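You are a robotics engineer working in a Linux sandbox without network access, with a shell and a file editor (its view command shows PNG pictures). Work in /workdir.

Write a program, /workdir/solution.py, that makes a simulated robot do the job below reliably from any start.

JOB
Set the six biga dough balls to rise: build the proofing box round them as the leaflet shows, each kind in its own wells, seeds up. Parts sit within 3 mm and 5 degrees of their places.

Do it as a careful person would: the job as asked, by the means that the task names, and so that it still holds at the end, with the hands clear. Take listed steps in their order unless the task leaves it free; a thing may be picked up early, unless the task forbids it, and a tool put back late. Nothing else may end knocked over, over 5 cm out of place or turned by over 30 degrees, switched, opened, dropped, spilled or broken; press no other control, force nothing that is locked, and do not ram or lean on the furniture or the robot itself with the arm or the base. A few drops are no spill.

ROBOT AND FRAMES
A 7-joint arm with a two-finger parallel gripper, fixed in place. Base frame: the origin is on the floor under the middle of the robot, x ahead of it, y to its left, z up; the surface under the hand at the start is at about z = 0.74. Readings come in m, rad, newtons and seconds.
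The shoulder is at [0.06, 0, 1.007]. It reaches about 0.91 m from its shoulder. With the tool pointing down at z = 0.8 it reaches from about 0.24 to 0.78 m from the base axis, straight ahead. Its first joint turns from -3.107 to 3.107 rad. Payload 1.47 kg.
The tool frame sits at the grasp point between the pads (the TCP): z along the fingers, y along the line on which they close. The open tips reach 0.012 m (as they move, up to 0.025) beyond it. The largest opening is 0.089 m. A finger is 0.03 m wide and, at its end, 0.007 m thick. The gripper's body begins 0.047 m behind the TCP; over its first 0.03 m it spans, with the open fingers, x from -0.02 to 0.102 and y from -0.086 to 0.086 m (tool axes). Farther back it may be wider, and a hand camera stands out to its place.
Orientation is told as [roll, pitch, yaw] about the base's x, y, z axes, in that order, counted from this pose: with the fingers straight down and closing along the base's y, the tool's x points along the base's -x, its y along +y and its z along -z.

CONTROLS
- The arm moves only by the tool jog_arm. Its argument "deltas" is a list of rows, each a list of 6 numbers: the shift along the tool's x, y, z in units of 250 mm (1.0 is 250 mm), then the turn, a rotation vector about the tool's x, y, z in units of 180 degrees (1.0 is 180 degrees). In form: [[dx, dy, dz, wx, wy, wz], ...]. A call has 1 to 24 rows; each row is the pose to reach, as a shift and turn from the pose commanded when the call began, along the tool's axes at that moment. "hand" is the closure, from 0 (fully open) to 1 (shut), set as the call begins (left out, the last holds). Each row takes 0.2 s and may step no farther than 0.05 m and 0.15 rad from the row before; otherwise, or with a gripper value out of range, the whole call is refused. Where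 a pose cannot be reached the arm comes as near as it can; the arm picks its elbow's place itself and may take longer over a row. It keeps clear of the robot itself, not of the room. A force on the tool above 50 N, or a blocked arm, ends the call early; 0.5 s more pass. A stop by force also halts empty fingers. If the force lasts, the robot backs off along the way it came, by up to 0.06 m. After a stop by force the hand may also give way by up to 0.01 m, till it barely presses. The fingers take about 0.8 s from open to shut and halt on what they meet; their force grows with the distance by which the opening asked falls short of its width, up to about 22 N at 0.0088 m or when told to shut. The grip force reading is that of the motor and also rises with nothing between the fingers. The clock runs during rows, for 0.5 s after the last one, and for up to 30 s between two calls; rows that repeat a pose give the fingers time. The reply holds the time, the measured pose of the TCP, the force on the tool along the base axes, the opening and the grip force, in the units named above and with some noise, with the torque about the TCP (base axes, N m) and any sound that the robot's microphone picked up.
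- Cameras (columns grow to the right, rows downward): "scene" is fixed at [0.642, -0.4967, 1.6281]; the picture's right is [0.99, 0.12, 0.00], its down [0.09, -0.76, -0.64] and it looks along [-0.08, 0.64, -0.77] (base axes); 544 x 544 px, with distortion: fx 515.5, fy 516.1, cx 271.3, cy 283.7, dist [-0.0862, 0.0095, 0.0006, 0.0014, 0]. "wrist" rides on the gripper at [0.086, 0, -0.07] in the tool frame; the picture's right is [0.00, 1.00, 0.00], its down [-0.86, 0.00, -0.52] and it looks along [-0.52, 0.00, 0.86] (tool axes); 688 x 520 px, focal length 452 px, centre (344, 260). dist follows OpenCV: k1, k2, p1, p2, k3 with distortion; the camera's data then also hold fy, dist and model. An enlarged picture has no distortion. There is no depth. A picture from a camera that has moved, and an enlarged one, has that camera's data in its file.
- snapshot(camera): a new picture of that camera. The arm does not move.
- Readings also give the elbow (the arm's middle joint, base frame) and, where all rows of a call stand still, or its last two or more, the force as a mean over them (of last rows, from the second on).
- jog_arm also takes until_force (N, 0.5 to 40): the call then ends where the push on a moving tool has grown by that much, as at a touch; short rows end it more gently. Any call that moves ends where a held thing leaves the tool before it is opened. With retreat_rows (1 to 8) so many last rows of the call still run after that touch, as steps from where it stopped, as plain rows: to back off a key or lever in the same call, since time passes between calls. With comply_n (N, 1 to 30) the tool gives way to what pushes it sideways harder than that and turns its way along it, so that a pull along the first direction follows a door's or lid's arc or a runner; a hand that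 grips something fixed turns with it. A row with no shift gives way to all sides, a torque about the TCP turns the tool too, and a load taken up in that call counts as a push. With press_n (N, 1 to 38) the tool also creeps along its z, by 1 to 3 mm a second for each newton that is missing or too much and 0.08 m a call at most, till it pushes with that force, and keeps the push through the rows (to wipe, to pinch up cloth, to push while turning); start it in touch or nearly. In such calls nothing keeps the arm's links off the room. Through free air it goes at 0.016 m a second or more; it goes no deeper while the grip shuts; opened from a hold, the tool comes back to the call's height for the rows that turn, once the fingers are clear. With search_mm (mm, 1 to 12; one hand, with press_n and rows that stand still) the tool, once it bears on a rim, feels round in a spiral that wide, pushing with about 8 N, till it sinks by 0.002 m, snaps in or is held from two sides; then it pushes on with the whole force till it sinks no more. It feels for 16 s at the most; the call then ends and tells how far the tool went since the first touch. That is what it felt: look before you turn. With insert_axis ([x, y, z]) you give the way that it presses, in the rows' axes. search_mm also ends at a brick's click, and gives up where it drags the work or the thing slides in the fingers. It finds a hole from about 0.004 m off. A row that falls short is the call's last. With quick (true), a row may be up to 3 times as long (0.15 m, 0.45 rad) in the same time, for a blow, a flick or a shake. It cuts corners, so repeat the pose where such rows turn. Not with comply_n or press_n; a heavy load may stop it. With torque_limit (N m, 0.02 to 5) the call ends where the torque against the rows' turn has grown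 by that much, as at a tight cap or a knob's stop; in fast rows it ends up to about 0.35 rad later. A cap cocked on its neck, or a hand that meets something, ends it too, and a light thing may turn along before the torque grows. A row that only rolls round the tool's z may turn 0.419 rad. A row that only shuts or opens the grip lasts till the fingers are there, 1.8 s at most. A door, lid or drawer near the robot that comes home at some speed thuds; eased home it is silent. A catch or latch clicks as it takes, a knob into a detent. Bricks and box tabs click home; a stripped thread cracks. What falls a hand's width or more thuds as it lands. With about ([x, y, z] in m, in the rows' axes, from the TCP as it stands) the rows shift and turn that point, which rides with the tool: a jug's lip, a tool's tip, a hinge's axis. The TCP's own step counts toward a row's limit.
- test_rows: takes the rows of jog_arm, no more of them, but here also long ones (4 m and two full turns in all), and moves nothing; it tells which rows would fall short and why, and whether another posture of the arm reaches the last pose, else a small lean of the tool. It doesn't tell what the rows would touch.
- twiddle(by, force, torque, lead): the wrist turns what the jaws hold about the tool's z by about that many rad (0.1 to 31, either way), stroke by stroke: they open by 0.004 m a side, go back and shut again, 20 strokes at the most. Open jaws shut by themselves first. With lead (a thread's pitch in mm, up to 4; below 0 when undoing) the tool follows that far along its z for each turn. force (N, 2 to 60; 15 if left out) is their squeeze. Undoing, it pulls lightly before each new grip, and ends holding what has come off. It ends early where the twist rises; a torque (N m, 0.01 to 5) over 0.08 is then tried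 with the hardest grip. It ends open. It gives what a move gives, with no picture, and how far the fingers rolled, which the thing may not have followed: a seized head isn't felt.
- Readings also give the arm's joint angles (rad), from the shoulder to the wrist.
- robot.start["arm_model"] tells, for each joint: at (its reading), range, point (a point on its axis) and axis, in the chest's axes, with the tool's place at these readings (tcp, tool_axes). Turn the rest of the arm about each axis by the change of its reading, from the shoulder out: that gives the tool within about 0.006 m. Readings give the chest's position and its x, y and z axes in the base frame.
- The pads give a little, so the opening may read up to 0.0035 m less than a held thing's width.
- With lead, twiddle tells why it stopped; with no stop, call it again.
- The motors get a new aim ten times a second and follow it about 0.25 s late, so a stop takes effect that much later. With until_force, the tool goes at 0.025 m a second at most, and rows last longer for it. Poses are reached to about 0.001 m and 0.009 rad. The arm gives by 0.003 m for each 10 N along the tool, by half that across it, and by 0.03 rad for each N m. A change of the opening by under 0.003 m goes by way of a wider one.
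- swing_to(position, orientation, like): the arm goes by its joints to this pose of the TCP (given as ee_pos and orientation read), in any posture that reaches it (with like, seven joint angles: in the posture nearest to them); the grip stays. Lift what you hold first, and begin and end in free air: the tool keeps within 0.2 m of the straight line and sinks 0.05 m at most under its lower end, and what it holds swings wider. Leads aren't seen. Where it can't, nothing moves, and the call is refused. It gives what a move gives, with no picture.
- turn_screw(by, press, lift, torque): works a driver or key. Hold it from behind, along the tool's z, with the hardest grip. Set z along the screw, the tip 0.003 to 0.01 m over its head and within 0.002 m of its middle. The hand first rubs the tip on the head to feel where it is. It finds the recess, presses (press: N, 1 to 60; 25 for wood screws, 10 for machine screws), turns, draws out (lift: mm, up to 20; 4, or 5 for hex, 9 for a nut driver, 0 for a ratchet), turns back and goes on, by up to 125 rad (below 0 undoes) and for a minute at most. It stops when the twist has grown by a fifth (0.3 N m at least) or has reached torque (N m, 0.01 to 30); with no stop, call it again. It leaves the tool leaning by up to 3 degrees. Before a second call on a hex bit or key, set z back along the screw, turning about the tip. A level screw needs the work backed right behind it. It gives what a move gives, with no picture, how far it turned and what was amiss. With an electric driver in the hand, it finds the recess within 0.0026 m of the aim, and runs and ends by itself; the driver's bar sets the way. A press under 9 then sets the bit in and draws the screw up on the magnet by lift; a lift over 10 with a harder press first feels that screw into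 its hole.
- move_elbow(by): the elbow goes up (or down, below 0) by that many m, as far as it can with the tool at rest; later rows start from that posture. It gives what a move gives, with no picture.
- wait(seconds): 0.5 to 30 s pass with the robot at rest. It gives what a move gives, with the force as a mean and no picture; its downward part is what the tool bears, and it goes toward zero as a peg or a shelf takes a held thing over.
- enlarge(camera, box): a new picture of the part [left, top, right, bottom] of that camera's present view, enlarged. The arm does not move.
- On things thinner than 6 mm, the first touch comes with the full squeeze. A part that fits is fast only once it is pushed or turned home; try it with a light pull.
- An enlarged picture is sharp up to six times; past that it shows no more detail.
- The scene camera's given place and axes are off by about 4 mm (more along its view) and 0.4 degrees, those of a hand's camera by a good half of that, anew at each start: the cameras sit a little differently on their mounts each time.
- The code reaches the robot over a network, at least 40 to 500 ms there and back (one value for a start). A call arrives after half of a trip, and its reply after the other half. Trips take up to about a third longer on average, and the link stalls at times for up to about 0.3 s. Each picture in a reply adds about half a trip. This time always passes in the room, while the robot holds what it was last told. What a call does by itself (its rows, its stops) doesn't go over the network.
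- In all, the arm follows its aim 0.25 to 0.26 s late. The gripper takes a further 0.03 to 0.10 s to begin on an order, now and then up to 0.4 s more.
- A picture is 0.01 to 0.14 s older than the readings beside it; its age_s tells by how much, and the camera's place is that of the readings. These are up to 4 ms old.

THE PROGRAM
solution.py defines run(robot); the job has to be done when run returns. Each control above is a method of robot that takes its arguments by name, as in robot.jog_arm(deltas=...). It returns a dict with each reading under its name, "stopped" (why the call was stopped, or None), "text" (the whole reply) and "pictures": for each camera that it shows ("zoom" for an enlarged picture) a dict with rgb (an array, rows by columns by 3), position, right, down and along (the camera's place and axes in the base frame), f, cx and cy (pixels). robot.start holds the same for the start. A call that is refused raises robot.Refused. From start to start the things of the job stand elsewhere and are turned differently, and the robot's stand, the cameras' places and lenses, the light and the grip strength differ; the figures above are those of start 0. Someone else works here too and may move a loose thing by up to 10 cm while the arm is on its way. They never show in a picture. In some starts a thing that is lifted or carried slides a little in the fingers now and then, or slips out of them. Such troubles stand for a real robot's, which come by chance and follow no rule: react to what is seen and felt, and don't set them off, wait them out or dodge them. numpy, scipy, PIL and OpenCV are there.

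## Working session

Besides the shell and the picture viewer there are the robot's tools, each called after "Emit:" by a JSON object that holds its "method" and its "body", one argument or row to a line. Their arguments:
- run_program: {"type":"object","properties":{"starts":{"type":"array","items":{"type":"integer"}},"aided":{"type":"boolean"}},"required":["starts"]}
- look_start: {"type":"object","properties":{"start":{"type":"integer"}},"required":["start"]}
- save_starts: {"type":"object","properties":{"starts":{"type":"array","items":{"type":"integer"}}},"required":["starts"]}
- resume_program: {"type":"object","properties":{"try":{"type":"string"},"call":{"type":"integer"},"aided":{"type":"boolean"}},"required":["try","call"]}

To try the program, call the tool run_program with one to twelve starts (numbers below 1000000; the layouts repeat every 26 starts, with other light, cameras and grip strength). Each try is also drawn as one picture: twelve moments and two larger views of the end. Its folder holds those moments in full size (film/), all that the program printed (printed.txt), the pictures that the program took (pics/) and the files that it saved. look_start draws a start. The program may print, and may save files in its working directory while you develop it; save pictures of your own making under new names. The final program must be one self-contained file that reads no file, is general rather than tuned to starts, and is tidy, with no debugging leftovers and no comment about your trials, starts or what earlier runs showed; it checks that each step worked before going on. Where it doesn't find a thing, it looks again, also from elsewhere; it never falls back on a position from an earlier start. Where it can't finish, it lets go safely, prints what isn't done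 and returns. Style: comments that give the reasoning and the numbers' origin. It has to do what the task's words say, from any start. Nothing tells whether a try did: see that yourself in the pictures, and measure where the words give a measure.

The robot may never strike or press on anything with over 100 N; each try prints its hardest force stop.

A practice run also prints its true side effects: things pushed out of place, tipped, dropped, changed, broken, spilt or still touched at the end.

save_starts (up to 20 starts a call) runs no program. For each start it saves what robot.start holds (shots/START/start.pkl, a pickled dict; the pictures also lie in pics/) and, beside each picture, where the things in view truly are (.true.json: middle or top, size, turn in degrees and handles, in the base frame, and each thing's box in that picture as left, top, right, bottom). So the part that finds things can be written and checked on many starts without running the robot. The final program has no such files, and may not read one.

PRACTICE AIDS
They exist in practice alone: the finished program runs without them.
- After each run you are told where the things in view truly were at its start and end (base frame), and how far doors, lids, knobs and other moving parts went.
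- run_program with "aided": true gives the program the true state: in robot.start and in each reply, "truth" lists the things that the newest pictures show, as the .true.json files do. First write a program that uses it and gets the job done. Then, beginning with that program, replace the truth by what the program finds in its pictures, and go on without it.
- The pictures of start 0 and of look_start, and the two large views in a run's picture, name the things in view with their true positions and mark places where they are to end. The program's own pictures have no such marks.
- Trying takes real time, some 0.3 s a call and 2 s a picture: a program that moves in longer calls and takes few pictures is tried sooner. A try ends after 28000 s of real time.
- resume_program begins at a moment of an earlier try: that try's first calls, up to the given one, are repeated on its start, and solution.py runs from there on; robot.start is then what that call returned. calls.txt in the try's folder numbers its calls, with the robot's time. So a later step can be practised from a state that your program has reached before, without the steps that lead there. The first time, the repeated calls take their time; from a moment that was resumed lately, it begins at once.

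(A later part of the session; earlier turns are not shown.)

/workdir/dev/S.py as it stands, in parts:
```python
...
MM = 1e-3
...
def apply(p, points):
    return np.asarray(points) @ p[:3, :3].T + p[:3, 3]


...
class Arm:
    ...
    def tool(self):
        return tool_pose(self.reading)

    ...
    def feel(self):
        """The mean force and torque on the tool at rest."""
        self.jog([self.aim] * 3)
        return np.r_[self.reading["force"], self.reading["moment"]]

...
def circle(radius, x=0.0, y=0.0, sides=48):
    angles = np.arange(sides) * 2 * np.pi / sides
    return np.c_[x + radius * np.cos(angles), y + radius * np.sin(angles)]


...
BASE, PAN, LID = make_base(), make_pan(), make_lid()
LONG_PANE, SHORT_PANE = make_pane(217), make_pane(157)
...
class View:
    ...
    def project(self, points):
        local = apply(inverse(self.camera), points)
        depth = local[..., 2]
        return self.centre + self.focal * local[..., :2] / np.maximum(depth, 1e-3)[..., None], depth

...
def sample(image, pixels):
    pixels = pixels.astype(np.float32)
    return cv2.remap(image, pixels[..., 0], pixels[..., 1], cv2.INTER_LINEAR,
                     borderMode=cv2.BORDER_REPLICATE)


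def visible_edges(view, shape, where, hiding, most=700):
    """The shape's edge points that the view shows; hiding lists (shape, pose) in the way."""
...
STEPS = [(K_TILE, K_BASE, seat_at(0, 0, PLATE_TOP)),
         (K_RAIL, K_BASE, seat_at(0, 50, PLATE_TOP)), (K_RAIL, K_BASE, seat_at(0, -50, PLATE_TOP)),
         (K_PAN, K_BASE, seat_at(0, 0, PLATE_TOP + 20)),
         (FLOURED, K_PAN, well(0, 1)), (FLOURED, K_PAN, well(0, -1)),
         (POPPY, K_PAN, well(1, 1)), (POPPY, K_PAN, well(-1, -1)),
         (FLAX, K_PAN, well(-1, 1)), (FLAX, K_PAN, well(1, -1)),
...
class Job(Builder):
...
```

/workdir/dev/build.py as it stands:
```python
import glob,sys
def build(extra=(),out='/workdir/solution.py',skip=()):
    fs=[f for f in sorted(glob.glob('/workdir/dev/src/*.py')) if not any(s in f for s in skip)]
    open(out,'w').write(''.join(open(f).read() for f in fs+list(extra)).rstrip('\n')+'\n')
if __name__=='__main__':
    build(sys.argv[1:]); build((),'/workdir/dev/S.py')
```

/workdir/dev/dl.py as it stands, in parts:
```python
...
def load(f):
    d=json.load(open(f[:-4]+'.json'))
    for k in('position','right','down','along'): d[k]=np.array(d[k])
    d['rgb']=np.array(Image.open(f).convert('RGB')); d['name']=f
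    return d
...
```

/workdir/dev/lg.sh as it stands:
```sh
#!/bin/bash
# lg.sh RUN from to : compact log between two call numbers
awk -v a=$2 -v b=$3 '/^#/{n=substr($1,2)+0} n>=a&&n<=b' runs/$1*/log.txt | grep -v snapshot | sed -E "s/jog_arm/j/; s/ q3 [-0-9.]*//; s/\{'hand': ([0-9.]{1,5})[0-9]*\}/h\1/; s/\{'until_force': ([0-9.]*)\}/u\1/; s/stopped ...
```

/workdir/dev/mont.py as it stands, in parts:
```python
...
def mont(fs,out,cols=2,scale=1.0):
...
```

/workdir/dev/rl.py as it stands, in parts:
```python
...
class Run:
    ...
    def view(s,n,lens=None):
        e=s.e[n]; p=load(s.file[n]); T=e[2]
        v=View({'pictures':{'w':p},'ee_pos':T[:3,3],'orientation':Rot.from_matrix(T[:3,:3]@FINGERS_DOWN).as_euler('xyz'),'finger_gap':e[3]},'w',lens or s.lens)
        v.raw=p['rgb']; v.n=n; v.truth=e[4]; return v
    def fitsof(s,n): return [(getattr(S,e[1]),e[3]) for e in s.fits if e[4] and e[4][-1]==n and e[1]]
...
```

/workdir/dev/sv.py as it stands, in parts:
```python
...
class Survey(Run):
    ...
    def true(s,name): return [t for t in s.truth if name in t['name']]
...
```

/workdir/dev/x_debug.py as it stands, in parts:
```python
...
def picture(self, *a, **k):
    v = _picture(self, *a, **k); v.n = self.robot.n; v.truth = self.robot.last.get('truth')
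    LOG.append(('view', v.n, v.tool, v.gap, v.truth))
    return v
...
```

```bash
cd /workdir && awk '/=====/{f=1} f' runs/020_start49/log.txt | grep -nE "=====|TROUBLE|entry|left |check|FOUND|fit BASE" | cut -c1-150 | grep -v "cand" | awk 'NR<=130'
```

```text
1:===== 10 long side pane after call 24
16:  fit BASE [35.] d [1.28,-0.05,0.] [0.,0.,-1.87] sup 0.94 0.90 at [320.64,403.77,739.44] -45.14
21:  fit BASE [35.,38.] d [-0.33,0.05,0.] [0.,0.,0.61] sup 0.86 0.65 at [320.44,404.04,739.44] -45.11
31:entry False [0.3,-2.1,1.,-0.06,0.03,-0.07] -0.02133 -3.163
33:left 93.64
39:  fit BASE [35.,49.] d [0.26,0.,0.] [0.,0.,0.5] sup 0.80 0.23 at [320.63,403.86,739.44] -45.08
48:entry False [0.1,1.1,1.8,0.,0.06,0.01] 0.04237 -1.989
53:entry False [0.,0.7,3.9,-0.11,-0.06,0.02] -0.1203 -2.115
58:entry False [-0.8,1.6,3.4,0.04,0.08,0.01] 0.08481 -1.726
64:  fit BASE [35.,66.] d [-0.11,0.06,0.] [0.,0.,-0.45] sup 0.86 0.49 at [320.6,403.98,739.44] -45.10
74:entry False [0.,-0.6,0.5,0.04,-0.01,-0.05] 0.02128 -2.8
76:left 41.76
78:TROUBLE the long side pane does not go in
83:  fit BASE [77.] d [-1.12,0.04,0.] [0.,0.,0.79] sup 0.93 0.89 at [319.83,404.8,739.44] -45.06
88:  fit BASE [77.,80.] d [-0.16,-0.08,0.] [0.,0.,0.35] sup 0.94 0.94 at [319.66,404.86,739.44] -45.04
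98:entry False [-0.5,0.3,0.6,-0.02,-0.01,0.01] -0.02122 -2.574
100:left 92.83
106:  fit BASE [77.,91.] d [0.17,0.03,0.] [0.,0.,-0.31] sup 0.94 0.91 at [319.81,404.77,739.44] -45.06
115:entry False [0.4,0.5,-1.,-0.01,0.02,0.02] 0.00705 -3.353
117:left 20.65
123:  fit BASE [77.,101.] d [0.09,-0.03,0.] [0.,0.,-0.63] sup 0.95 0.95 at [319.85,404.69,739.44] -45.09
133:entry False [0.8,0.5,0.2,0.04,0.03,0.] 0.04951 -2.55
135:left 12.62
137:TROUBLE the long side pane does not go in
142:  fit BASE [112.] d [0.32,-0.02,0.] [0.,0.,-0.97] sup 0.96 0.93 at [320.06,404.44,739.44] -45.15
147:  fit BASE [112.,115.] d [-0.08,0.04,0.] [0.,0.,0.44] sup 0.95 0.92 at [320.04,404.52,739.44] -45.12
154:entry False [1.,-0.9,0.3,-0.01,-0.02,-0.01] -0.0212 -2.071
156:left 34.63
162:  fit BASE [112.,124.] d [-0.02,0.12,0.] [0.,0.,-0.08] sup 0.94 0.91 at [320.11,404.62,739.44] -45.13
171:entry False [0.3,0.8,0.,0.03,0.06,0.03] 0.06359 -2.914
174:left -1.687
178:  fit BASE [134.] d [0.07,-0.19,0.] [0.,0.,-0.61] sup 0.92 0.89 at [320.02,404.44,739.44] -45.16
180:check [-1.47,-0.14,0.] 0.06488 0.3492
181:===== 11 long side pane after call 134
186:TROUBLE the long side pane is not where it was
201:FOUND long side pane [256.09,743.92,746.22] -32.8 3.106
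216:  fit BASE [153.] d [-0.2,0.63,0.] [0.,0.,1.37] sup 0.79 0.67 at [320.33,405.03,739.44] -45.08
221:  fit BASE [153.,156.] d [-0.02,0.1,0.] [0.,0.,0.07] sup 0.80 0.75 at [320.38,405.11,739.44] -45.08
228:entry False [-1.3,-0.6,0.3,-0.01,-0.03,-0.05] -0.02826 -3.74
231:left 0.4601
235:  fit BASE [165.] d [0.11,-0.56,0.] [0.,0.,0.4] sup 0.89 0.83 at [320.06,404.64,739.44] -45.06
237:check [-2.04,-0.1,0.] 0.01995 0.1446
238:===== 12 short side pane after call 165
243:TROUBLE the short side pane is not where it was
258:FOUND short side pane [249.91,734.37,746.26] -32.98 2.74
273:  fit BASE [184.] d [-0.34,-0.06,0.] [0.,0.,-0.69] sup 0.90 0.90 at [319.78,404.83,739.44] -45.10
278:  fit BASE [184.,187.] d [-0.04,0.08,0.] [0.,0.,0.77] sup 0.85 0.68 at [319.81,404.92,739.44] -45.05
288:entry False [-0.8,-0.5,-0.6,0.02,-0.02,0.02] 0.02828 -2.599
291:left -1.671
295:  fit BASE [198.] d [0.,0.4,0.] [0.,0.,-0.88] sup 0.88 0.87 at [320.09,405.2,739.44] -45.10
297:check [-0.89,0.01,0.] 0.01186 0.1206
298:===== 13 short side pane after call 198
303:TROUBLE the short side pane is not where it was
318:FOUND short side pane [243.78,723.23,746.55] -33.16 0.1374
333:  fit BASE [217.] d [-0.3,0.69,0.] [0.,0.,1.17] sup 0.78 0.78 at [320.37,405.9,739.44] -45.04
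337:TROUBLE the hand was stopped on its way (stopped in row 3: the force on the tool changed by as much as was asked; the commanded pose now lies on t
342:  fit BASE [222.,224.] d [-5.06,0.05,0.35] [0.06,0.11,6.47] sup 0.09 0.10 at [268.85,454.56,740.35] 164.37
343:  fit BASE [222.,224.] d [-0.06,0.3,0.25] [0.09,0.05,2.26] sup 0.09 0.11 at [268.82,454.26,740.6] 164.50
344:  fit BASE [224.] d [-4.81,1.13,0.02] [0.06,-0.02,17.21] sup 0.05 0.03 at [-202.56,627.77,740.02] 72.99
345:  fit BASE [224.] d [1.71,-0.91,0.06] [-0.01,-0.03,-12.92] sup 0.06 0.04 at [-201.2,629.14,740.08] 72.25
346:  fit BASE [224.] d [-2.41,0.44,0.02] [-0.06,0.03,29.35] sup 0.04 0.03 at [-121.68,775.23,740.02] 173.68
347:  fit BASE [224.] d [0.03,-0.09,-0.02] [-0.08,0.02,0.6] sup 0.04 0.04 at [-121.69,775.33,740.] 173.72
369:FOUND proofing box lid [33.56,578.69,737.96] -56.67 0.1183
379:FOUND terracotta warming tile [163.38,335.75,739.49] -58.33 0.007277
389:FOUND leaflet [-110.64,856.54,740.08] 44.95 0.004721
402:FOUND wooden rail [281.42,833.17,739.98] -5.842 0.0007881
464:FOUND thermometer block [134.4,813.97,740.03] -4.875 0.005166
807:FOUND dial thermometer [165.5,439.11,765.22] -114.7 93.73
822:  fit BASE [222.,224.,226.,228.,230.,232.,234.,236.,238.] d [0.35,-0.49,0.74] [-1.87,0.79,-18.19] sup 0.69 0.07 at [320.1,404.6,740.74] 134.96
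823:  fit BASE [222.,224.,226.,228.,230.,232.,234.,236.,238.] d [0.,-0.03,-0.] [-0.69,0.22,-0.07] sup 0.69 0.07 at [320.11,404.62,740.74] 134.95
824:  fit BASE [222.,226.,228.,230.,232.,234.,236.] d [2.13,-1.18,-0.08] [0.34,-0.42,43.85] sup 0.15 0.09 at [615.13,306.28,739.92] 142.51
825:  fit BASE [222.,226.,228.,230.,232.,234.,236.] d [0.09,0.06,-0.05] [0.03,-0.17,0.72] sup 0.14 0.09 at [615.02,306.28,739.87] 142.55
826:  fit BASE [222.,228.,232.,234.,236.] d [-3.28,-3.64,-5.32] [-0.16,1.26,-49.46] sup 0.25 0.24 at [656.89,556.34,734.68] 133.17
827:  fit BASE [222.,228.,232.,234.,236.] d [-0.09,-1.12,-0.98] [-0.09,-0.06,-4.86] sup 0.28 0.29 at [657.77,557.04,733.69] 132.89
831:FOUND proofing box base [320.11,404.62,740.74] -45.05 0.1575
841:FOUND roll pan [620.68,292.87,740.84] -45.83 0.4375
851:FOUND wooden rail [480.96,553.36,741.01] -47.07 0.1508
869:FOUND poppy seed dough ball [399.5,126.5,753.] -0 0
870:FOUND poppy seed dough ball [516.,145.,754.5] -0 0
878:FOUND flax seed dough ball [474.,-22.,753.5] -0 0
879:FOUND flax seed dough ball [272.5,238.,744.5] -0 0
904:FOUND floured dough ball [703.5,66.5,742.] -0 0
905:FOUND floured dough ball [310.,138.,738.5] -0 0
915:FOUND floured board [455.21,132.02,742.86] -44.99 0.06665
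919:  fit BASE [240.] d [-0.37,-0.2,0.] [-0.,-0.,-0.73] sup 0.88 0.83 at [319.71,404.73,740.74] -45.09
924:  fit BASE [240.,243.] d [0.02,-0.04,-0.] [0.,0.,-0.05] sup 0.79 0.58 at [319.7,404.69,740.74] -45.09
934:entry False [-0.9,-0.1,-0.4,-0.01,-0.04,-0.01] -0.02126 -2.08
936:left 88.66
942:  fit BASE [240.,254.] d [-0.03,-0.11,0.] [-0.,0.,0.43] sup 0.78 0.51 at [319.6,404.64,740.74] -45.07
949:entry False [0.6,-0.4,0.3,-0.02,0.02,0.01] 0.02827 -2.764
951:left 91.34
957:  fit BASE [240.,263.] d [0.1,0.09,-0.] [-0.,-0.,-0.23] sup 0.78 0.54 at [319.74,404.64,740.74] -45.08
962:entry False [-1.2,1.5,0.5,-0.01,0.,0.] 0.007061 -2.959
964:left 92.05
966:TROUBLE the short side pane does not go in
971:  fit BASE [271.] d [-0.03,-0.09,-0.] [-0.,0.,1.03] sup 0.87 0.86 at [319.65,404.59,740.74] -45.02
976:  fit BASE [271.,274.] d [0.02,-0.05,-0.] [-0.,-0.,-0.3] sup 0.82 0.67 at [319.63,404.55,740.74] -45.04
983:entry False [-0.6,0.,-1.1,0.05,0.02,0.02] -0.0212 -2.659
985:left 91.93
991:  fit BASE [271.,283.] d [0.03,-0.11,-0.] [0.,-0.,1.56] sup 0.77 0.55 at [319.58,404.45,740.74] -44.95
1000:entry False [-1.2,0.2,-0.3,0.04,0.01,-0.05] -0.0212 -2.857
1003:left -2.657
1007:  fit BASE [293.] d [-0.08,-0.77,0.] [0.,-0.,1.16] sup 0.75 0.73 at [318.98,403.97,740.74] -44.88
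1009:check [-2.16,-0.33,0.01] 0.1046 0.0262
1010:===== 14 proofing box lid after call 293
1026:TROUBLE the proofing box lid is not seen in the hand
1030:TROUBLE the proofing box lid is not seen in the hand
1034:TROUBLE the proofing box lid is not seen in the hand
1038:TROUBLE the proofing box lid is not seen in the hand
1042:TROUBLE the proofing box lid is not seen in the hand
1046:TROUBLE the proofing box lid is not seen in the hand
```

View /workdir/runs/020_start49/film.png

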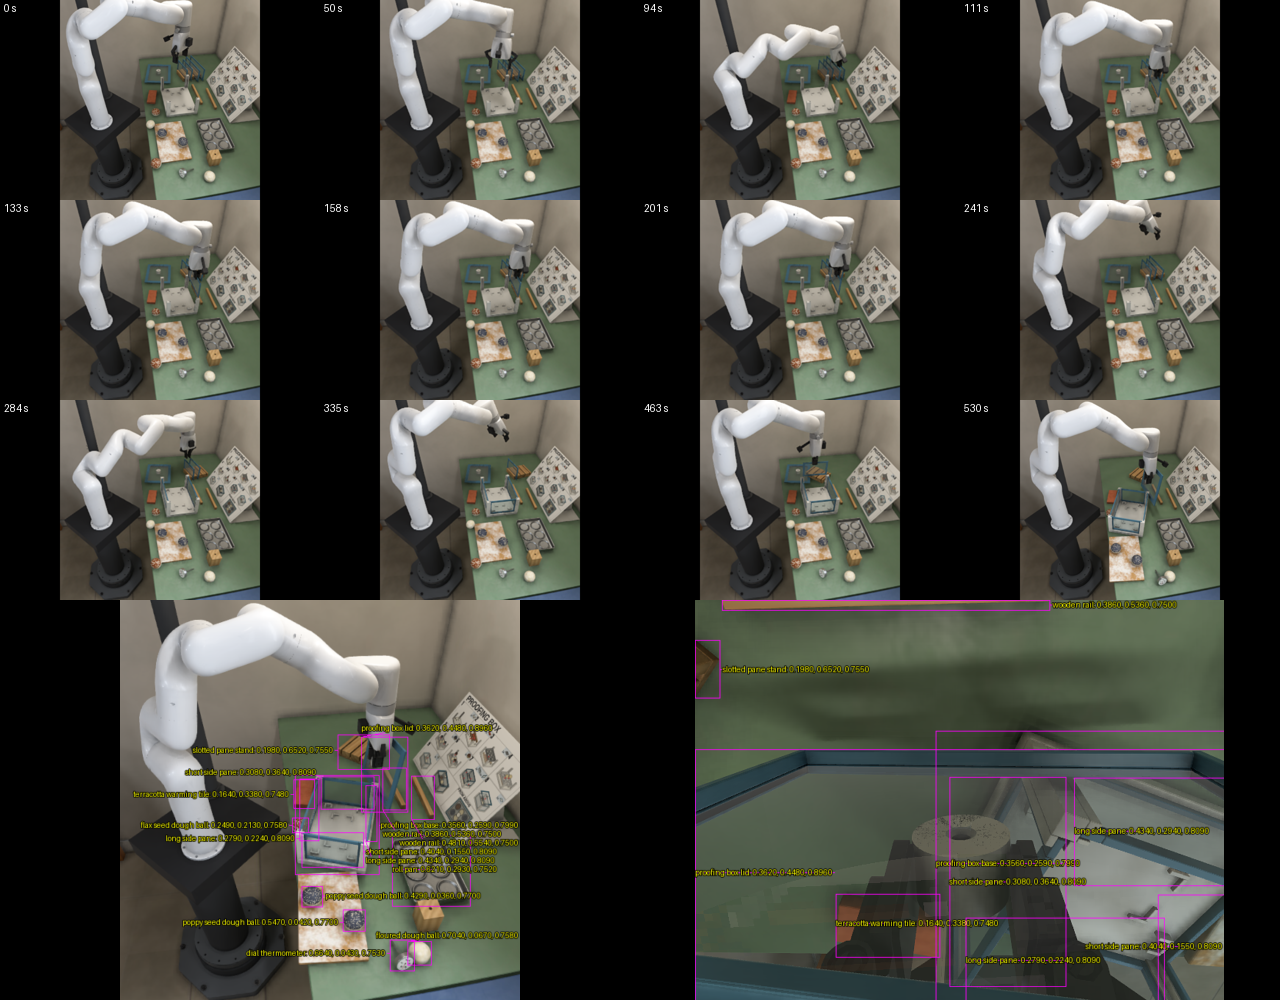

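```bash
cd /workdir && dev/lg.sh 020_start49 292 312 200; python3 dev/rl.py 020_start49 3 0.6 $(grep -E "^#(29[4-9]|30[0-6]) snapshot" runs/020_start49/log.txt | cut -d' ' -f1 | tr -d '#')
```

```text
#292 502.0 j 5  [233.9,480.7,907.2] F [-0.7,0.,0.2] [-0.02,0.,0.] gap 7.9/0N 
  fit BASE [293.] d [-0.08,-0.77,0.] [0.,-0.,1.16] sup 0.75 0.73 at [318.98,403.97,740.74] -44.88
  fit SHORT_PANE [293.] d [-2.16,-0.33,0.] [-0.34,-0.31,-1.83] sup 0.98 0.75 at [235.8,483.68,760.62] 45.01
check [-2.16,-0.33,0.01] 0.1046 0.0262
===== 14 proofing box lid after call 293
#294 503.6 j 1 h0.5 [233.9,480.7,906.9] F [-0.2,-1.2,-0.4] [0.03,0.,-0.01] gap 44.7/0N 
#295 505.1 swing_to 0  [34.2,579.6,897.4] F [-0.9,1.3,1.4] [0.02,0.01,0.] gap 44.7/0N 
  fit LID [296.] d [-2.12,-4.63,1.86] [0.77,-0.09,18.84] sup 0.52 0.50 at [28.52,577.92,739.82] -55.60
#297 509.1 j 6 u4 [27.7,578.8,824.2] F [0.1,-0.6,-0.7] [-0.04,0.01,-0.01] gap 44.7/0N 
  fit LID [296.,298.] d [0.06,1.02,0.45] [2.62,-0.01,-2.25] sup 0.36 0.40 at [29.4,578.44,740.27] -55.72
#299 511.9 j 10 u4 [30.1,578.4,785.4] F [0.,0.2,0.6] [0.02,-0.02,-0.02] gap 44.7/0N 
#300 512.9 j 1 h0.837 [30.2,578.3,785.5] F [0.2,0.7,-0.5] [0.16,0.09,0.05] gap 33.9/28N 
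#301 514.5 j 5  [28.8,578.1,814.4] F [-1.1,-0.3,-4.4] [-0.03,0.08,-0.03] gap 33.9/28N 
#302 516.5 j 7  [29.1,577.8,920.2] F [0.7,-0.3,-1.8] [0.,0.01,0.02] gap 33.9/28N 
#303 521.4 j 20  [318.9,456.2,919.4] F [1.7,2.4,-3.] [0.35,-0.08,0.34] gap 33.3/28N  heard: thud
#304 522.8 j 4  [354.9,440.1,920.7] F [1.3,3.,-0.8] [0.3,-0.16,0.19] gap 33.3/28N  heard: thud
  fit LID [305.] d [-1.39,0.28,-4.63] [5.07,54.64,-17.52] sup 0.05 0.04 at [356.97,441.36,880.23] 136.36
TROUBLE the proofing box lid is not seen in the hand
#306 524.1 j 2  [355.,440.,920.7] F [1.8,3.5,-2.] [0.29,-0.16,0.16] gap 33.3/28N 
  fit LID [307.] d [0.89,-0.03,-2.36] [0.3,-4.45,-4.02] sup 0.05 0.03 at [356.78,441.05,877.86] 135.60
TROUBLE the proofing box lid is not seen in the hand
#308 525.4 j 2  [355.,440.,920.6] F [1.3,2.9,-1.8] [0.33,-0.17,0.21] gap 33.3/28N 
  fit LID [309.] d [0.18,0.02,-1.33] [-1.38,-10.78,-5.82] sup 0.05 0.03 at [356.18,440.28,876.71] 135.70
TROUBLE the proofing box lid is not seen in the hand
#310 526.8 j 2  [355.,439.9,920.6] F [1.8,3.7,-2.3] [0.32,-0.18,0.15] gap 33.3/28N 
  fit LID [311.] d [-2.38,0.17,-2.07] [-6.65,9.02,4.87] sup 0.06 0.03 at [355.28,438.7,877.43] 135.09
TROUBLE the proofing box lid is not seen in the hand
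#312 528.1 j 2  [355.,439.9,920.5] F [2.1,3.8,-2.3] [0.32,-0.18,0.22] gap 33.3/28N 
```

View /workdir/v/a.png

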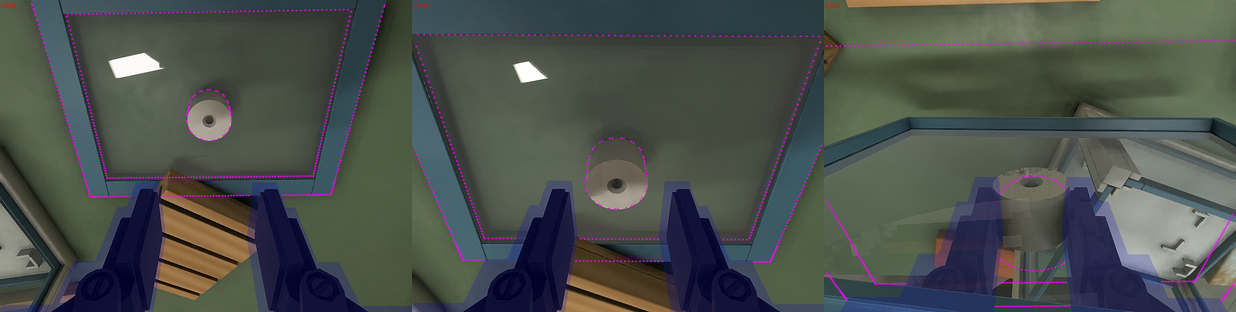

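```bash
cd /workdir && sed -n '298,306p' runs/020_start49/calls.txt | cut -c1-200; cat > dev/x_tmp.py <<'E'
def job(robot):
    c = Job(robot)
    c.picture(); robot.enlarge(camera='scene', box=[0,0,300,300])
    print(c.arm.feel())
E
python3 - <<'E'
import pickle
m=pickle.load(open('/workdir/shots/0/start.pkl','rb'))['arm_model']
open('/tmp/x_model.py','w').write('MODEL = %r\n'%m)
E
python3 dev/build.py dev/x_debug.py dev/x_tmp.py /tmp/x_model.py
```

```text
298 509.1 s snapshot
299 511.9 s jog_arm
300 512.9 s jog_arm
301 514.5 s jog_arm
302 516.5 s jog_arm
303 521.4 s jog_arm
304 522.8 s jog_arm
305 522.8 s snapshot
306 524.1 s jog_arm
```

Emit:
{"method": "resume_program", "body": {
  "try": "020_start49",
  "call": 302
}}

```text
start 49: the program crashed; ended at 504 s after 0 calls; force stops 0; side effects: pane stand does not stay where it was left; picture: runs/021_start49/film.png
truly, at the start (base frame, m): proofing box base middle [0.32, 0.405, 0.799], turned -45.0 degrees; terracotta warming tile middle [0.164, 0.338, 0.748], turned 122.0 degrees; roll pan middle [0.621, 0.293, 0.752], turned -46.0 degrees; wooden rail middle [0.386, 0.536, 0.75], turned 137.0 degrees; wooden rail middle [0.481, 0.554, 0.75], turned -47.0 degrees; floured dough ball middle [0.308, 0.142, 0.763], turned 106.0 degrees; floured dough ball middle [0.704, 0.066, 0.758], turned -122.0 degrees; poppy seed dough ball middle [0.4, 0.128, 0.77], turned -52.0 degrees; poppy seed dough ball middle [0.516, 0.146, 0.77], turned -146.0 degrees; flax seed dough ball middle [0.475, -0.026, 0.762], turned -75.0 degrees; flax seed dough ball middle [0.272, 0.238, 0.758], turned -30.0 degrees; short side pane middle [0.196, 0.655, 0.797], turned -33.0 degrees; short side pane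 middle [0.218, 0.689, 0.797], turned -33.0 degrees; long side pane middle [0.24, 0.722, 0.797], turned -33.0 degrees; long side pane middle [0.262, 0.755, 0.797], turned -33.0 degrees; proofing box lid middle [0.035, 0.58, 0.759], turned -57.0 degrees
truly, at the end (base frame, m): proofing box base middle [0.322, 0.403, 0.799], turned -45.0 degrees; terracotta warming tile middle [0.164, 0.338, 0.748], turned 122.0 degrees; roll pan middle [0.621, 0.293, 0.752], turned -46.0 degrees; wooden rail middle [0.386, 0.536, 0.75], turned 137.0 degrees; wooden rail middle [0.481, 0.554, 0.75], turned -47.0 degrees; floured dough ball middle [0.308, 0.142, 0.763], turned 106.0 degrees; floured dough ball middle [0.704, 0.066, 0.758], turned -122.0 degrees; poppy seed dough ball middle [0.4, 0.128, 0.77], turned -52.0 degrees; poppy seed dough ball middle [0.516, 0.146, 0.77], turned -146.0 degrees; flax seed dough ball middle [0.475, -0.026, 0.762], turned -75.0 degrees; flax seed dough ball middle [0.272, 0.238, 0.758], turned -30.0 degrees; short side pane middle [0.24, 0.485, 0.809], turned 45.0 degrees; short side pane middle [0.431, 0.264, 0.76], turned -77.0 degrees; long side pane middle [0.262, 0.343, 0.809], turned -44.0 degrees; long side pane middle [0.381, 0.464, 0.809], turned -44.0 degrees; proofing box lid middle [0.034, 0.579, 0.759], turned -57.0 degrees
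Traceback (most recent call last):
KeyError: 'run'
```

```bash
cd /workdir && tail -22 runs/020_start26/log.txt | cut -c1-170; python3 - <<'E'
import json
for t in json.load(open('/workdir/shots/0/pics/000_scene.true.json')) if True else []:
    print(t) if 'pane' in str(t) or 'lid' in str(t) or 'base' in str(t) else 0
E
cat > dev/t32.py <<'E'
from rl import *
import sys
def zoom(r,n,P,mm=25,size=420,parts=None):
    v=r.view(n); px,d=v.project(np.array(P)); rad=mm*MM*v.focal[0]/d; k=size/(2*rad)
    M=np.array([[1/k,0,px[0]-rad],[0,1/k,px[1]-rad]])
    I=cv2.warpAffine(v.raw,M,(size,size),flags=cv2.INTER_CUBIC|cv2.WARP_INVERSE_MAP)
    for (sh,w),col in zip(parts if parts is not None else r.fitsof(n),[(255,0,255),(255,255,0),(0,255,255),(255,0,0)]):
        rows=visible_edges(v,sh,w,[],most=5000); q=(v.project(apply(w,rows[:,0]))[0]-(px-rad))*k
        for a in q: cv2.circle(I,tuple(int(x) for x in a.round()),1,col,-1)
    return I
if __name__=='__main__':
    r=Run('020_start26'); ims=[]
    for n in (35,38,r.V[-1][1]):
        w=[w for s,w in r.fitsof(n) if s is LONG_PANE][0]; v=r.view(n)
        s=np.sign((v.eye-w[:3,3])@w[:3,0]+.03*((v.tool[:3,0])@w[:3,0]))
        s=np.sign(v.tool[:3,0]@w[:3,0])
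        ims+= [zoom(r,n,apply(w,(s*.108,0,.098))),zoom(r,n,apply(w,(-s*.108,0,.0)))]
    mont(ims[::2]+ims[1::2],'v/a.png',3,1)
E
python3 dev/t32.py
```

```text
  fit LONG_PANE [197.] d [-0.4,-0.07,0.88] [-0.57,-5.61,0.24] sup 0.99 0.98 at [488.73,354.82,861.27] -45.07
  fit BASE [194.,197.] d [-0.1,-0.01,0.] [0.,0.,0.07] sup 0.90 0.86 at [426.6,297.23,740.16] -45.24
settle [-1.42,2.62,1.89] [7.96,0.33,-2.91]
#198 326.2 jog_arm 2  [463.2,383.4,976.] F [-0.1,0.,-1.5] [0.04,0.01,0.01] gap 5.1/27N q3 0.07 
settle [-1.16,-0.72,0.08] [-4.76,6.,-2.88]
#199 327.2 jog_arm 2  [463.1,383.6,976.2] F [0.4,0.7,-0.8] [0.,0.,-0.03] gap 5.1/26N q3 0.07 
settle [-0.15,-0.65,0.02] [-2.65,-1.78,-1.9]
#200 328.2 jog_arm 2  [462.4,382.,976.5] F [0.1,0.6,-1.2] [0.04,0.06,0.05] gap 5.1/26N q3 0.07 
#201 329.5 jog_arm 3  [462.4,382.,976.5] F [0.1,-0.4,-1.8] [0.,0.02,0.01] gap 5.1/27N q3 0.07 
#202 331.9 jog_arm 9 {'until_force': 3} [462.6,382.5,968.7] F [-0.1,0.,-1.5] [0.,0.04,-0.03] gap 5.1/26N q3 0.07 
#203 333.2 jog_arm 3  [462.6,382.4,968.7] F [0.3,-0.4,-0.4] [0.02,0.02,0.04] gap 5.1/27N q3 0.07 
entry False [0.2,0.,1.4,0.02,0.,0.03] 0.0142 -2.516
#204 337.6 jog_arm 19 {'until_force': 3} [462.5,382.3,877.6] F [1.,-0.7,-1.3] [-0.06,-0.04,-0.02] gap 5.1/27N q3 0.03 
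#205 339.9 jog_arm 8 {'until_force': 3} [463.1,382.,870.6] F [-0.1,0.6,-0.8] [-0.01,-0.02,0.] gap 5.1/27N q3 0.03 
left -2.687
#206 341.2 jog_arm 1 {'hand': 0.8986486486486487} [463.6,382.5,870.7] F [1.3,-0.8,-1.] [0.01,0.01,-0.01] gap 8.0/0N q3 0.03 
#207 342.8 jog_arm 5  [463.,382.7,910.8] F [-0.5,0.6,0.] [0.02,0.03,0.03] gap 8.0/0N q3 0.04 
#208 snapshot {'camera': 'wrist'}
  fit BASE [208.] d [0.06,-0.14,0.] [0.,0.,-0.85] sup 0.93 0.91 at [426.55,297.09,740.16] -45.28
  fit LONG_PANE [208.] d [2.3,0.28,0.] [0.61,-0.86,0.96] sup 0.99 0.96 at [489.12,355.8,760.16] -45.23
check [2.3,0.28,0.] 0.05477 0.0604
TROUBLE the long side pane lies 2.3 mm off
```

View /workdir/v/a.png

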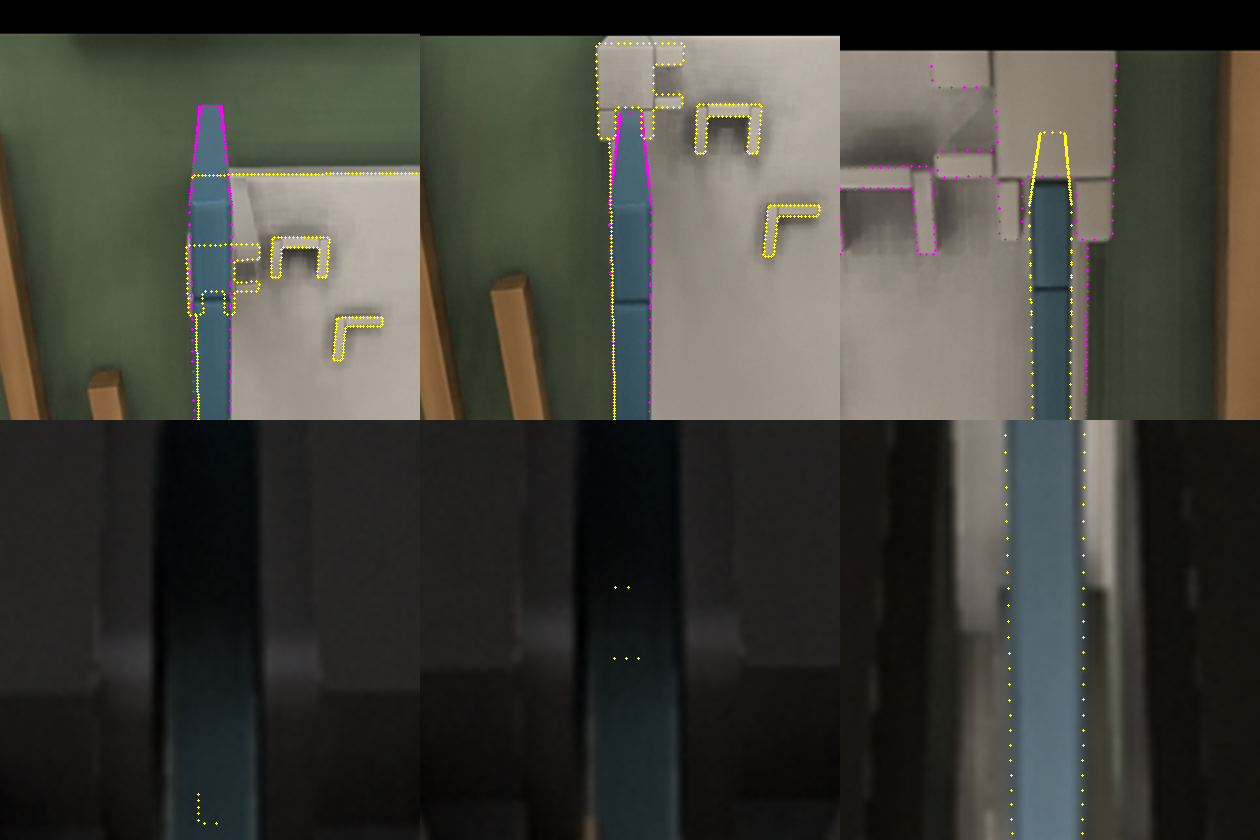

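```bash
cd /workdir && cat > dev/t33.py <<'E'
from t32 import *
r=Run('020_start26')
for n in (35,38,49,r.V[-1][1]):
    v=r.view(n); w=[w for s,w in r.fitsof(n) if s is LONG_PANE][0]; s=np.sign(v.tool[:3,0]@w[:3,0])
    if n>200: w=[w for s_,w in r.fitsof(n) if s_ is BASE][0]@STEPS[10][2]; s=np.sign(v.tool[:3,0]@w[:3,0])
    xs=np.arange(92,112,.25); P=apply(w,np.c_[s*xs,0*xs,98+0*xs]*MM); c=sample(v.raw.astype(np.float32),v.project(P)[0][None])[0]
    d=c@(-1,0,1); print(n,'seam',xs[c[:40].sum(1).argmin()],' '.join('%d'%a for a in d[8:24]),'| end',' '.join('%d'%a for a in d[58:76]))
r=Run('020_start49'); ims=[]
w=r.fitsof(298)[0][1]
for n,P in ((296,(.113,.083,.013)),(296,(-.113,.083,.013)),(296,(.113,-.083,.013)),(296,(-.113,-.083,.013)),(298,(0,0,.03)),(298,(0,-.073,.013))):
    ims.append(zoom(r,n,apply(w,P),28))
mont(ims,'v/a.png',3,1)
E
python3 dev/t33.py; python3 - <<'E'
import json,glob
for f in glob.glob('/workdir/shots/0/pics/*true.json')[:1]:
    d=json.load(open(f)); d=d if isinstance(d,list) else d.get('things',d)
    for t in d:
        if any(k in t['name'] for k in('pane','lid','base','therm')): print(t)
E
```

```text
35 seam 97.0 46 46 47 45 45 46 45 44 44 44 41 37 33 35 41 45 | end 46 45 45 46 47 46 45 45 47 50 54 54 51 50 49 48 48 48
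38 seam 96.75 39 39 39 39 39 39 39 40 40 37 31 28 31 35 38 39 | end 41 40 40 40 41 39 38 39 43 46 46 43 42 42 42 42 41 42
49 seam 96.75 43 43 43 43 44 43 42 42 42 41 37 32 30 33 37 40 | end 43 43 44 43 43 43 43 43 46 49 52 51 47 47 47 47 47 47
208 seam 96.75 25 25 25 26 26 26 25 25 24 23 23 22 24 27 28 28 | end 26 27 26 25 24 23 23 22 18 10 1 -7 -14 -19 -20 -21 -22 -22
{'name': 'proofing box base', 'centre': [0.426, 0.299, 0.799], 'size': [0.246, 0.186, 0.118], 'yaw': -45.0, 'tilt': 0, 'foot_top_z': [0.74, 0.858], 'box': [32, 0, 688, 397]}
{'name': 'short side pane', 'centre': [0.245, 0.573, 0.797], 'size': [0.157, 0.005, 0.098], 'yaw': -50.0, 'tilt': 1, 'foot_top_z': [0.748, 0.846]}
{'name': 'short side pane', 'centre': [0.276, 0.599, 0.797], 'size': [0.157, 0.005, 0.098], 'yaw': -50.0, 'tilt': 1, 'foot_top_z': [0.748, 0.846]}
{'name': 'long side pane', 'centre': [0.307, 0.624, 0.797], 'size': [0.217, 0.005, 0.098], 'yaw': -50.0, 'tilt': 1, 'foot_top_z': [0.748, 0.846]}
{'name': 'long side pane', 'centre': [0.338, 0.65, 0.797], 'size': [0.217, 0.005, 0.098], 'yaw': -50.0, 'tilt': 1, 'foot_top_z': [0.748, 0.846]}
{'name': 'proofing box lid', 'centre': [0.164, 0.449, 0.759], 'size': [0.246, 0.186, 0.037], 'yaw': -44.0, 'tilt': 0, 'foot_top_z': [0.74, 0.777]}
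```

View /workdir/v/a.png

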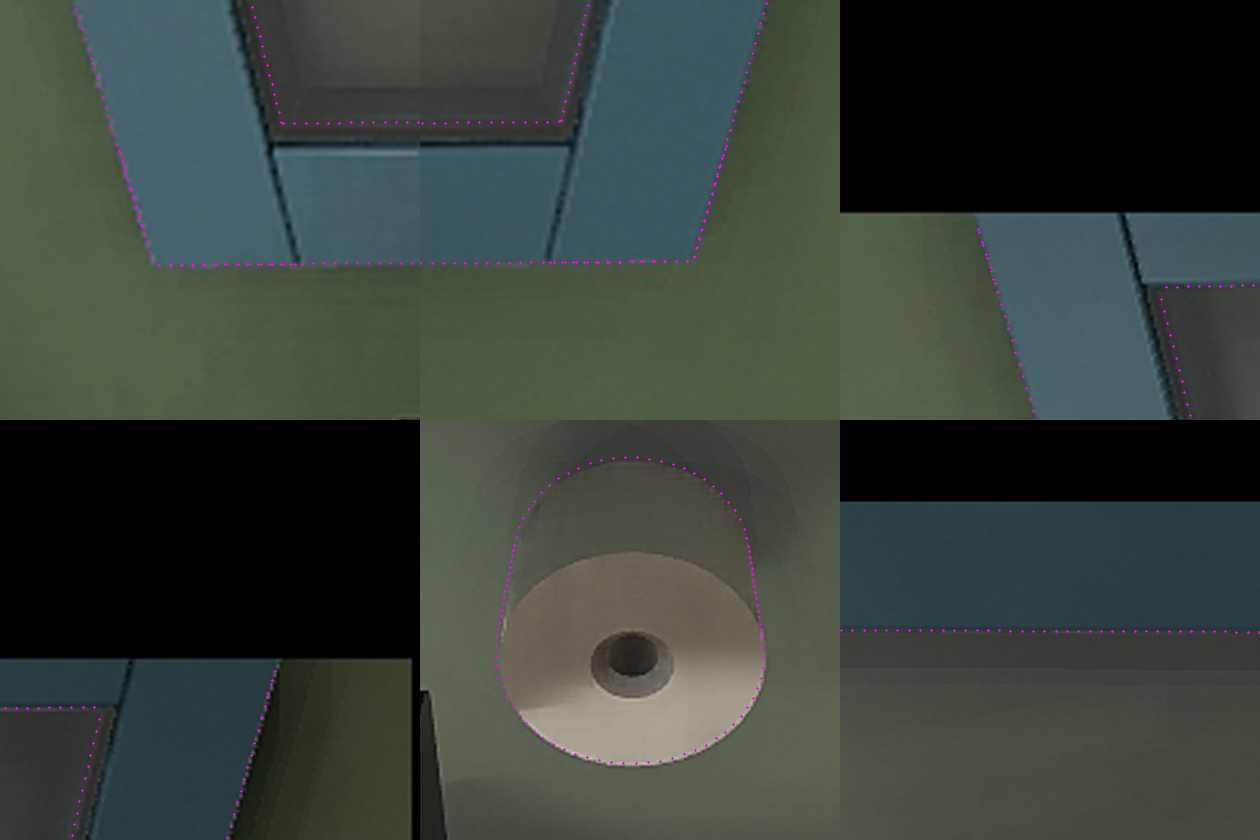

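```bash
cd /workdir && dev/lg.sh 020_start49 206 224 170 | grep -vE "cand|  search|fit THERM|fit (PAN|BOARD|BLOCK|RACK|TILE|BASE|LID|RAIL|LEAF).*22[24]"; grep -E "cand" runs/020_start49/log.txt | awk '/leaflet|rail|block|thermo/' | cut -c1-90 | sed -n '20,45p'; python3 dev/rl.py 020_start49 3 0.6 208 210 217 222 224 226
```

```text
  fit SHORT_PANE [204.,206.] d [-3.52,-1.5,-0.93] [-1.96,1.48,17.01] sup 0.69 0.65 at [243.76,723.26,747.07] 146.88
  fit SHORT_PANE [204.,206.] d [-0.04,0.01,-0.52] [1.36,0.83,-0.59] sup 0.69 0.64 at [243.78,723.23,746.55] 146.84
  fit SHORT_PANE [204.,206.] d [7.99,7.86,0.02] [-1.08,0.02,7.22] sup 0.06 0.08 at [234.68,441.77,748.02] 169.66
  fit SHORT_PANE [204.,206.] d [0.13,0.22,0.] [0.03,-0.02,3.09] sup 0.05 0.07 at [234.51,441.58,748.02] 169.84
  fit SHORT_PANE [204.,206.] d [1.54,3.03,-0.07] [-1.32,-0.01,-32.96] sup 0.10 0.04 at [320.88,662.66,747.93] 138.18
  fit SHORT_PANE [204.,206.] d [-0.47,-0.38,-0.04] [-0.69,-0.02,-4.62] sup 0.09 0.02 at [321.48,662.63,747.89] 137.91
FOUND short side pane [243.78,723.23,746.55] -33.16 0.1374
#207 340.7 j 1 h0.831 [199.6,651.9,1065.3] F [-0.7,-0.4,-1.] [0.01,-0.04,-0.01] gap 14.9/0N 
#208 342.1 swing_to 0  [229.3,711.8,912.9] F [0.1,0.6,0.] [-0.01,0.,0.03] gap 14.9/0N 
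  fit SHORT_PANE [209.] d [0.35,1.76,-0.75] [28.56,-1.45,-0.49] sup 0.75 0.57 at [245.04,724.51,745.8] -33.18
#210 344.1 j 3 u4 [230.5,713.6,892.5] F [-0.4,0.4,0.] [-0.01,-0.02,0.03] gap 14.9/0N 
  fit SHORT_PANE [209.,211.] d [0.85,0.46,0.66] [3.33,-7.19,-3.85] sup 0.69 0.62 at [246.,724.44,746.46] -33.39
#212 347.1 j 10 u4 [236.1,722.2,853.7] F [0.2,-0.4,0.4] [-0.01,0.02,0.02] gap 14.9/0N 
#213 348.8 j 1 h1.0 [237.,722.2,853.8] F [-1.2,0.2,1.] [-0.22,0.13,0.02] gap 6.6/28N 
#214 350.4 j 5  [236.6,722.4,884.3] F [-0.1,0.3,-3.4] [-0.21,0.17,0.] gap 5.7/27N 
#215 352.2 j 6  [235.1,722.2,977.8] F [-0.4,0.2,-3.9] [-0.17,0.19,0.04] gap 5.7/27N 
#216 354.9 swing_to 0  [199.3,448.6,981.2] F [-0.2,0.3,-3.3] [-0.19,-0.12,0.02] gap 5.3/27N 
  fit SHORT_PANE [217.] d [1.58,0.61,-13.87] [43.42,29.09,8.98] sup 0.71 0.62 at [203.52,445.7,887.2] 44.45
  fit BASE [217.] d [-0.3,0.69,0.] [0.,0.,1.17] sup 0.78 0.78 at [320.37,405.9,739.44] -45.04
#218 357.2 j 3  [235.9,485.2,982.] F [-0.7,-0.1,-4.7] [-0.17,-0.11,0.04] gap 5.3/27N 
#219 359.0 j 3 u4 [235.7,486.7,962.6] F [-1.,-0.8,-2.6] [-0.15,-0.15,-0.02] gap 5.3/27N TOUCH3
#220 359.9 j 2  [235.8,487.2,981.1] F [-0.6,-0.5,-4.3] [-0.14,-0.11,0.01] gap 5.3/27N 
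TROUBLE the hand was stopped on its way (TOUCH3
#221 364.1 swing_to 0  [242.9,335.7,1175.1] F [0.3,0.1,-3.2] [-0.09,0.3,-0.02] gap 5.3/27N 
#223 367.1 swing_to 0  [134.9,617.2,1176.7] F [-0.2,0.5,-3.4] [-0.16,0.19,0.] gap 5.3/27N 
FOUND proofing box lid [33.56,578.69,737.96] -56.67 0.1183
FOUND terracotta warming tile [163.38,335.75,739.49] -58.33 0.007277
FOUND leaflet [-110.64,856.54,740.08] 44.95 0.004721
FOUND wooden rail [281.42,833.17,739.98] -5.842 0.0007881
FOUND thermometer block [134.4,813.97,740.03] -4.875 0.005166
FOUND dial thermometer [165.5,439.11,765.22] -114.7 93.73
   cand wooden rail 0.47213688 0.4664 [281.42,833.17,739.98]
   cand wooden rail 0.4242793 0.4488 [402.82,820.78,740.]
   cand wooden rail 0.3374763 0.2725 [133.85,758.8,740.04]
   cand wooden rail 0.37962663 0.03481 [187.77,753.49,739.99]
   cand thermometer block 0.5700732 0.568 [134.4,813.97,740.03]
   cand thermometer block 0.46573013 0.2642 [133.09,795.71,740.04]
   cand thermometer block 0.5135128 0.1028 [216.03,788.23,740.]
   cand dial thermometer 0.5486657 0.8123 [165.5,439.11,765.22]
   cand dial thermometer 0.4913746 0.8123 [165.5,439.11,765.22]
   cand dial thermometer 0.48582205 0.6148 [535.06,798.75,742.54]
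   cand dial thermometer 0.43089616 0.6181 [514.87,811.71,747.04]
   cand dial thermometer 0.4296638 0.5979 [433.6,755.68,739.61]
   cand dial thermometer 0.4251412 0.423 [-30.3,549.1,760.73]
   cand wooden rail 0.7931854 0.7414 [480.96,553.36,741.01]
   cand wooden rail 0.74940884 0.7156 [385.42,536.19,741.45]
   cand wooden rail 0.42063668 0.429 [534.37,495.93,741.02]Traceback (most recent call last):
  File "/workdir/dev/rl.py", line 26, in <module>
    r=Run(sys.argv[1]); r.show([int(a) for a in sys.argv[4:]],int(sys.argv[2]),float(sys.argv[3]))
                        ~~~~~~^^^^^^^^^^^^^^^^^^^^^^^^^^^^^^^^^^^^^^^^^^^^^^^^^^^^^^^^^^^^^^^^^^^^
  File "/workdir/dev/rl.py", line 22, in show
    I=Image.fromarray(draw(s.view(n),s.fitsof(n))); ImageDraw.Draw(I).text((3,3),'#%d'%n,fill='red'); ims.append(np.array(I))
                           ~~~~~~^^^
  File "/workdir/dev/rl.py", line 15, in view
    e=s.e[n]; p=load(s.file[n]); T=e[2]
      ~~~^^^
KeyError: 208
```

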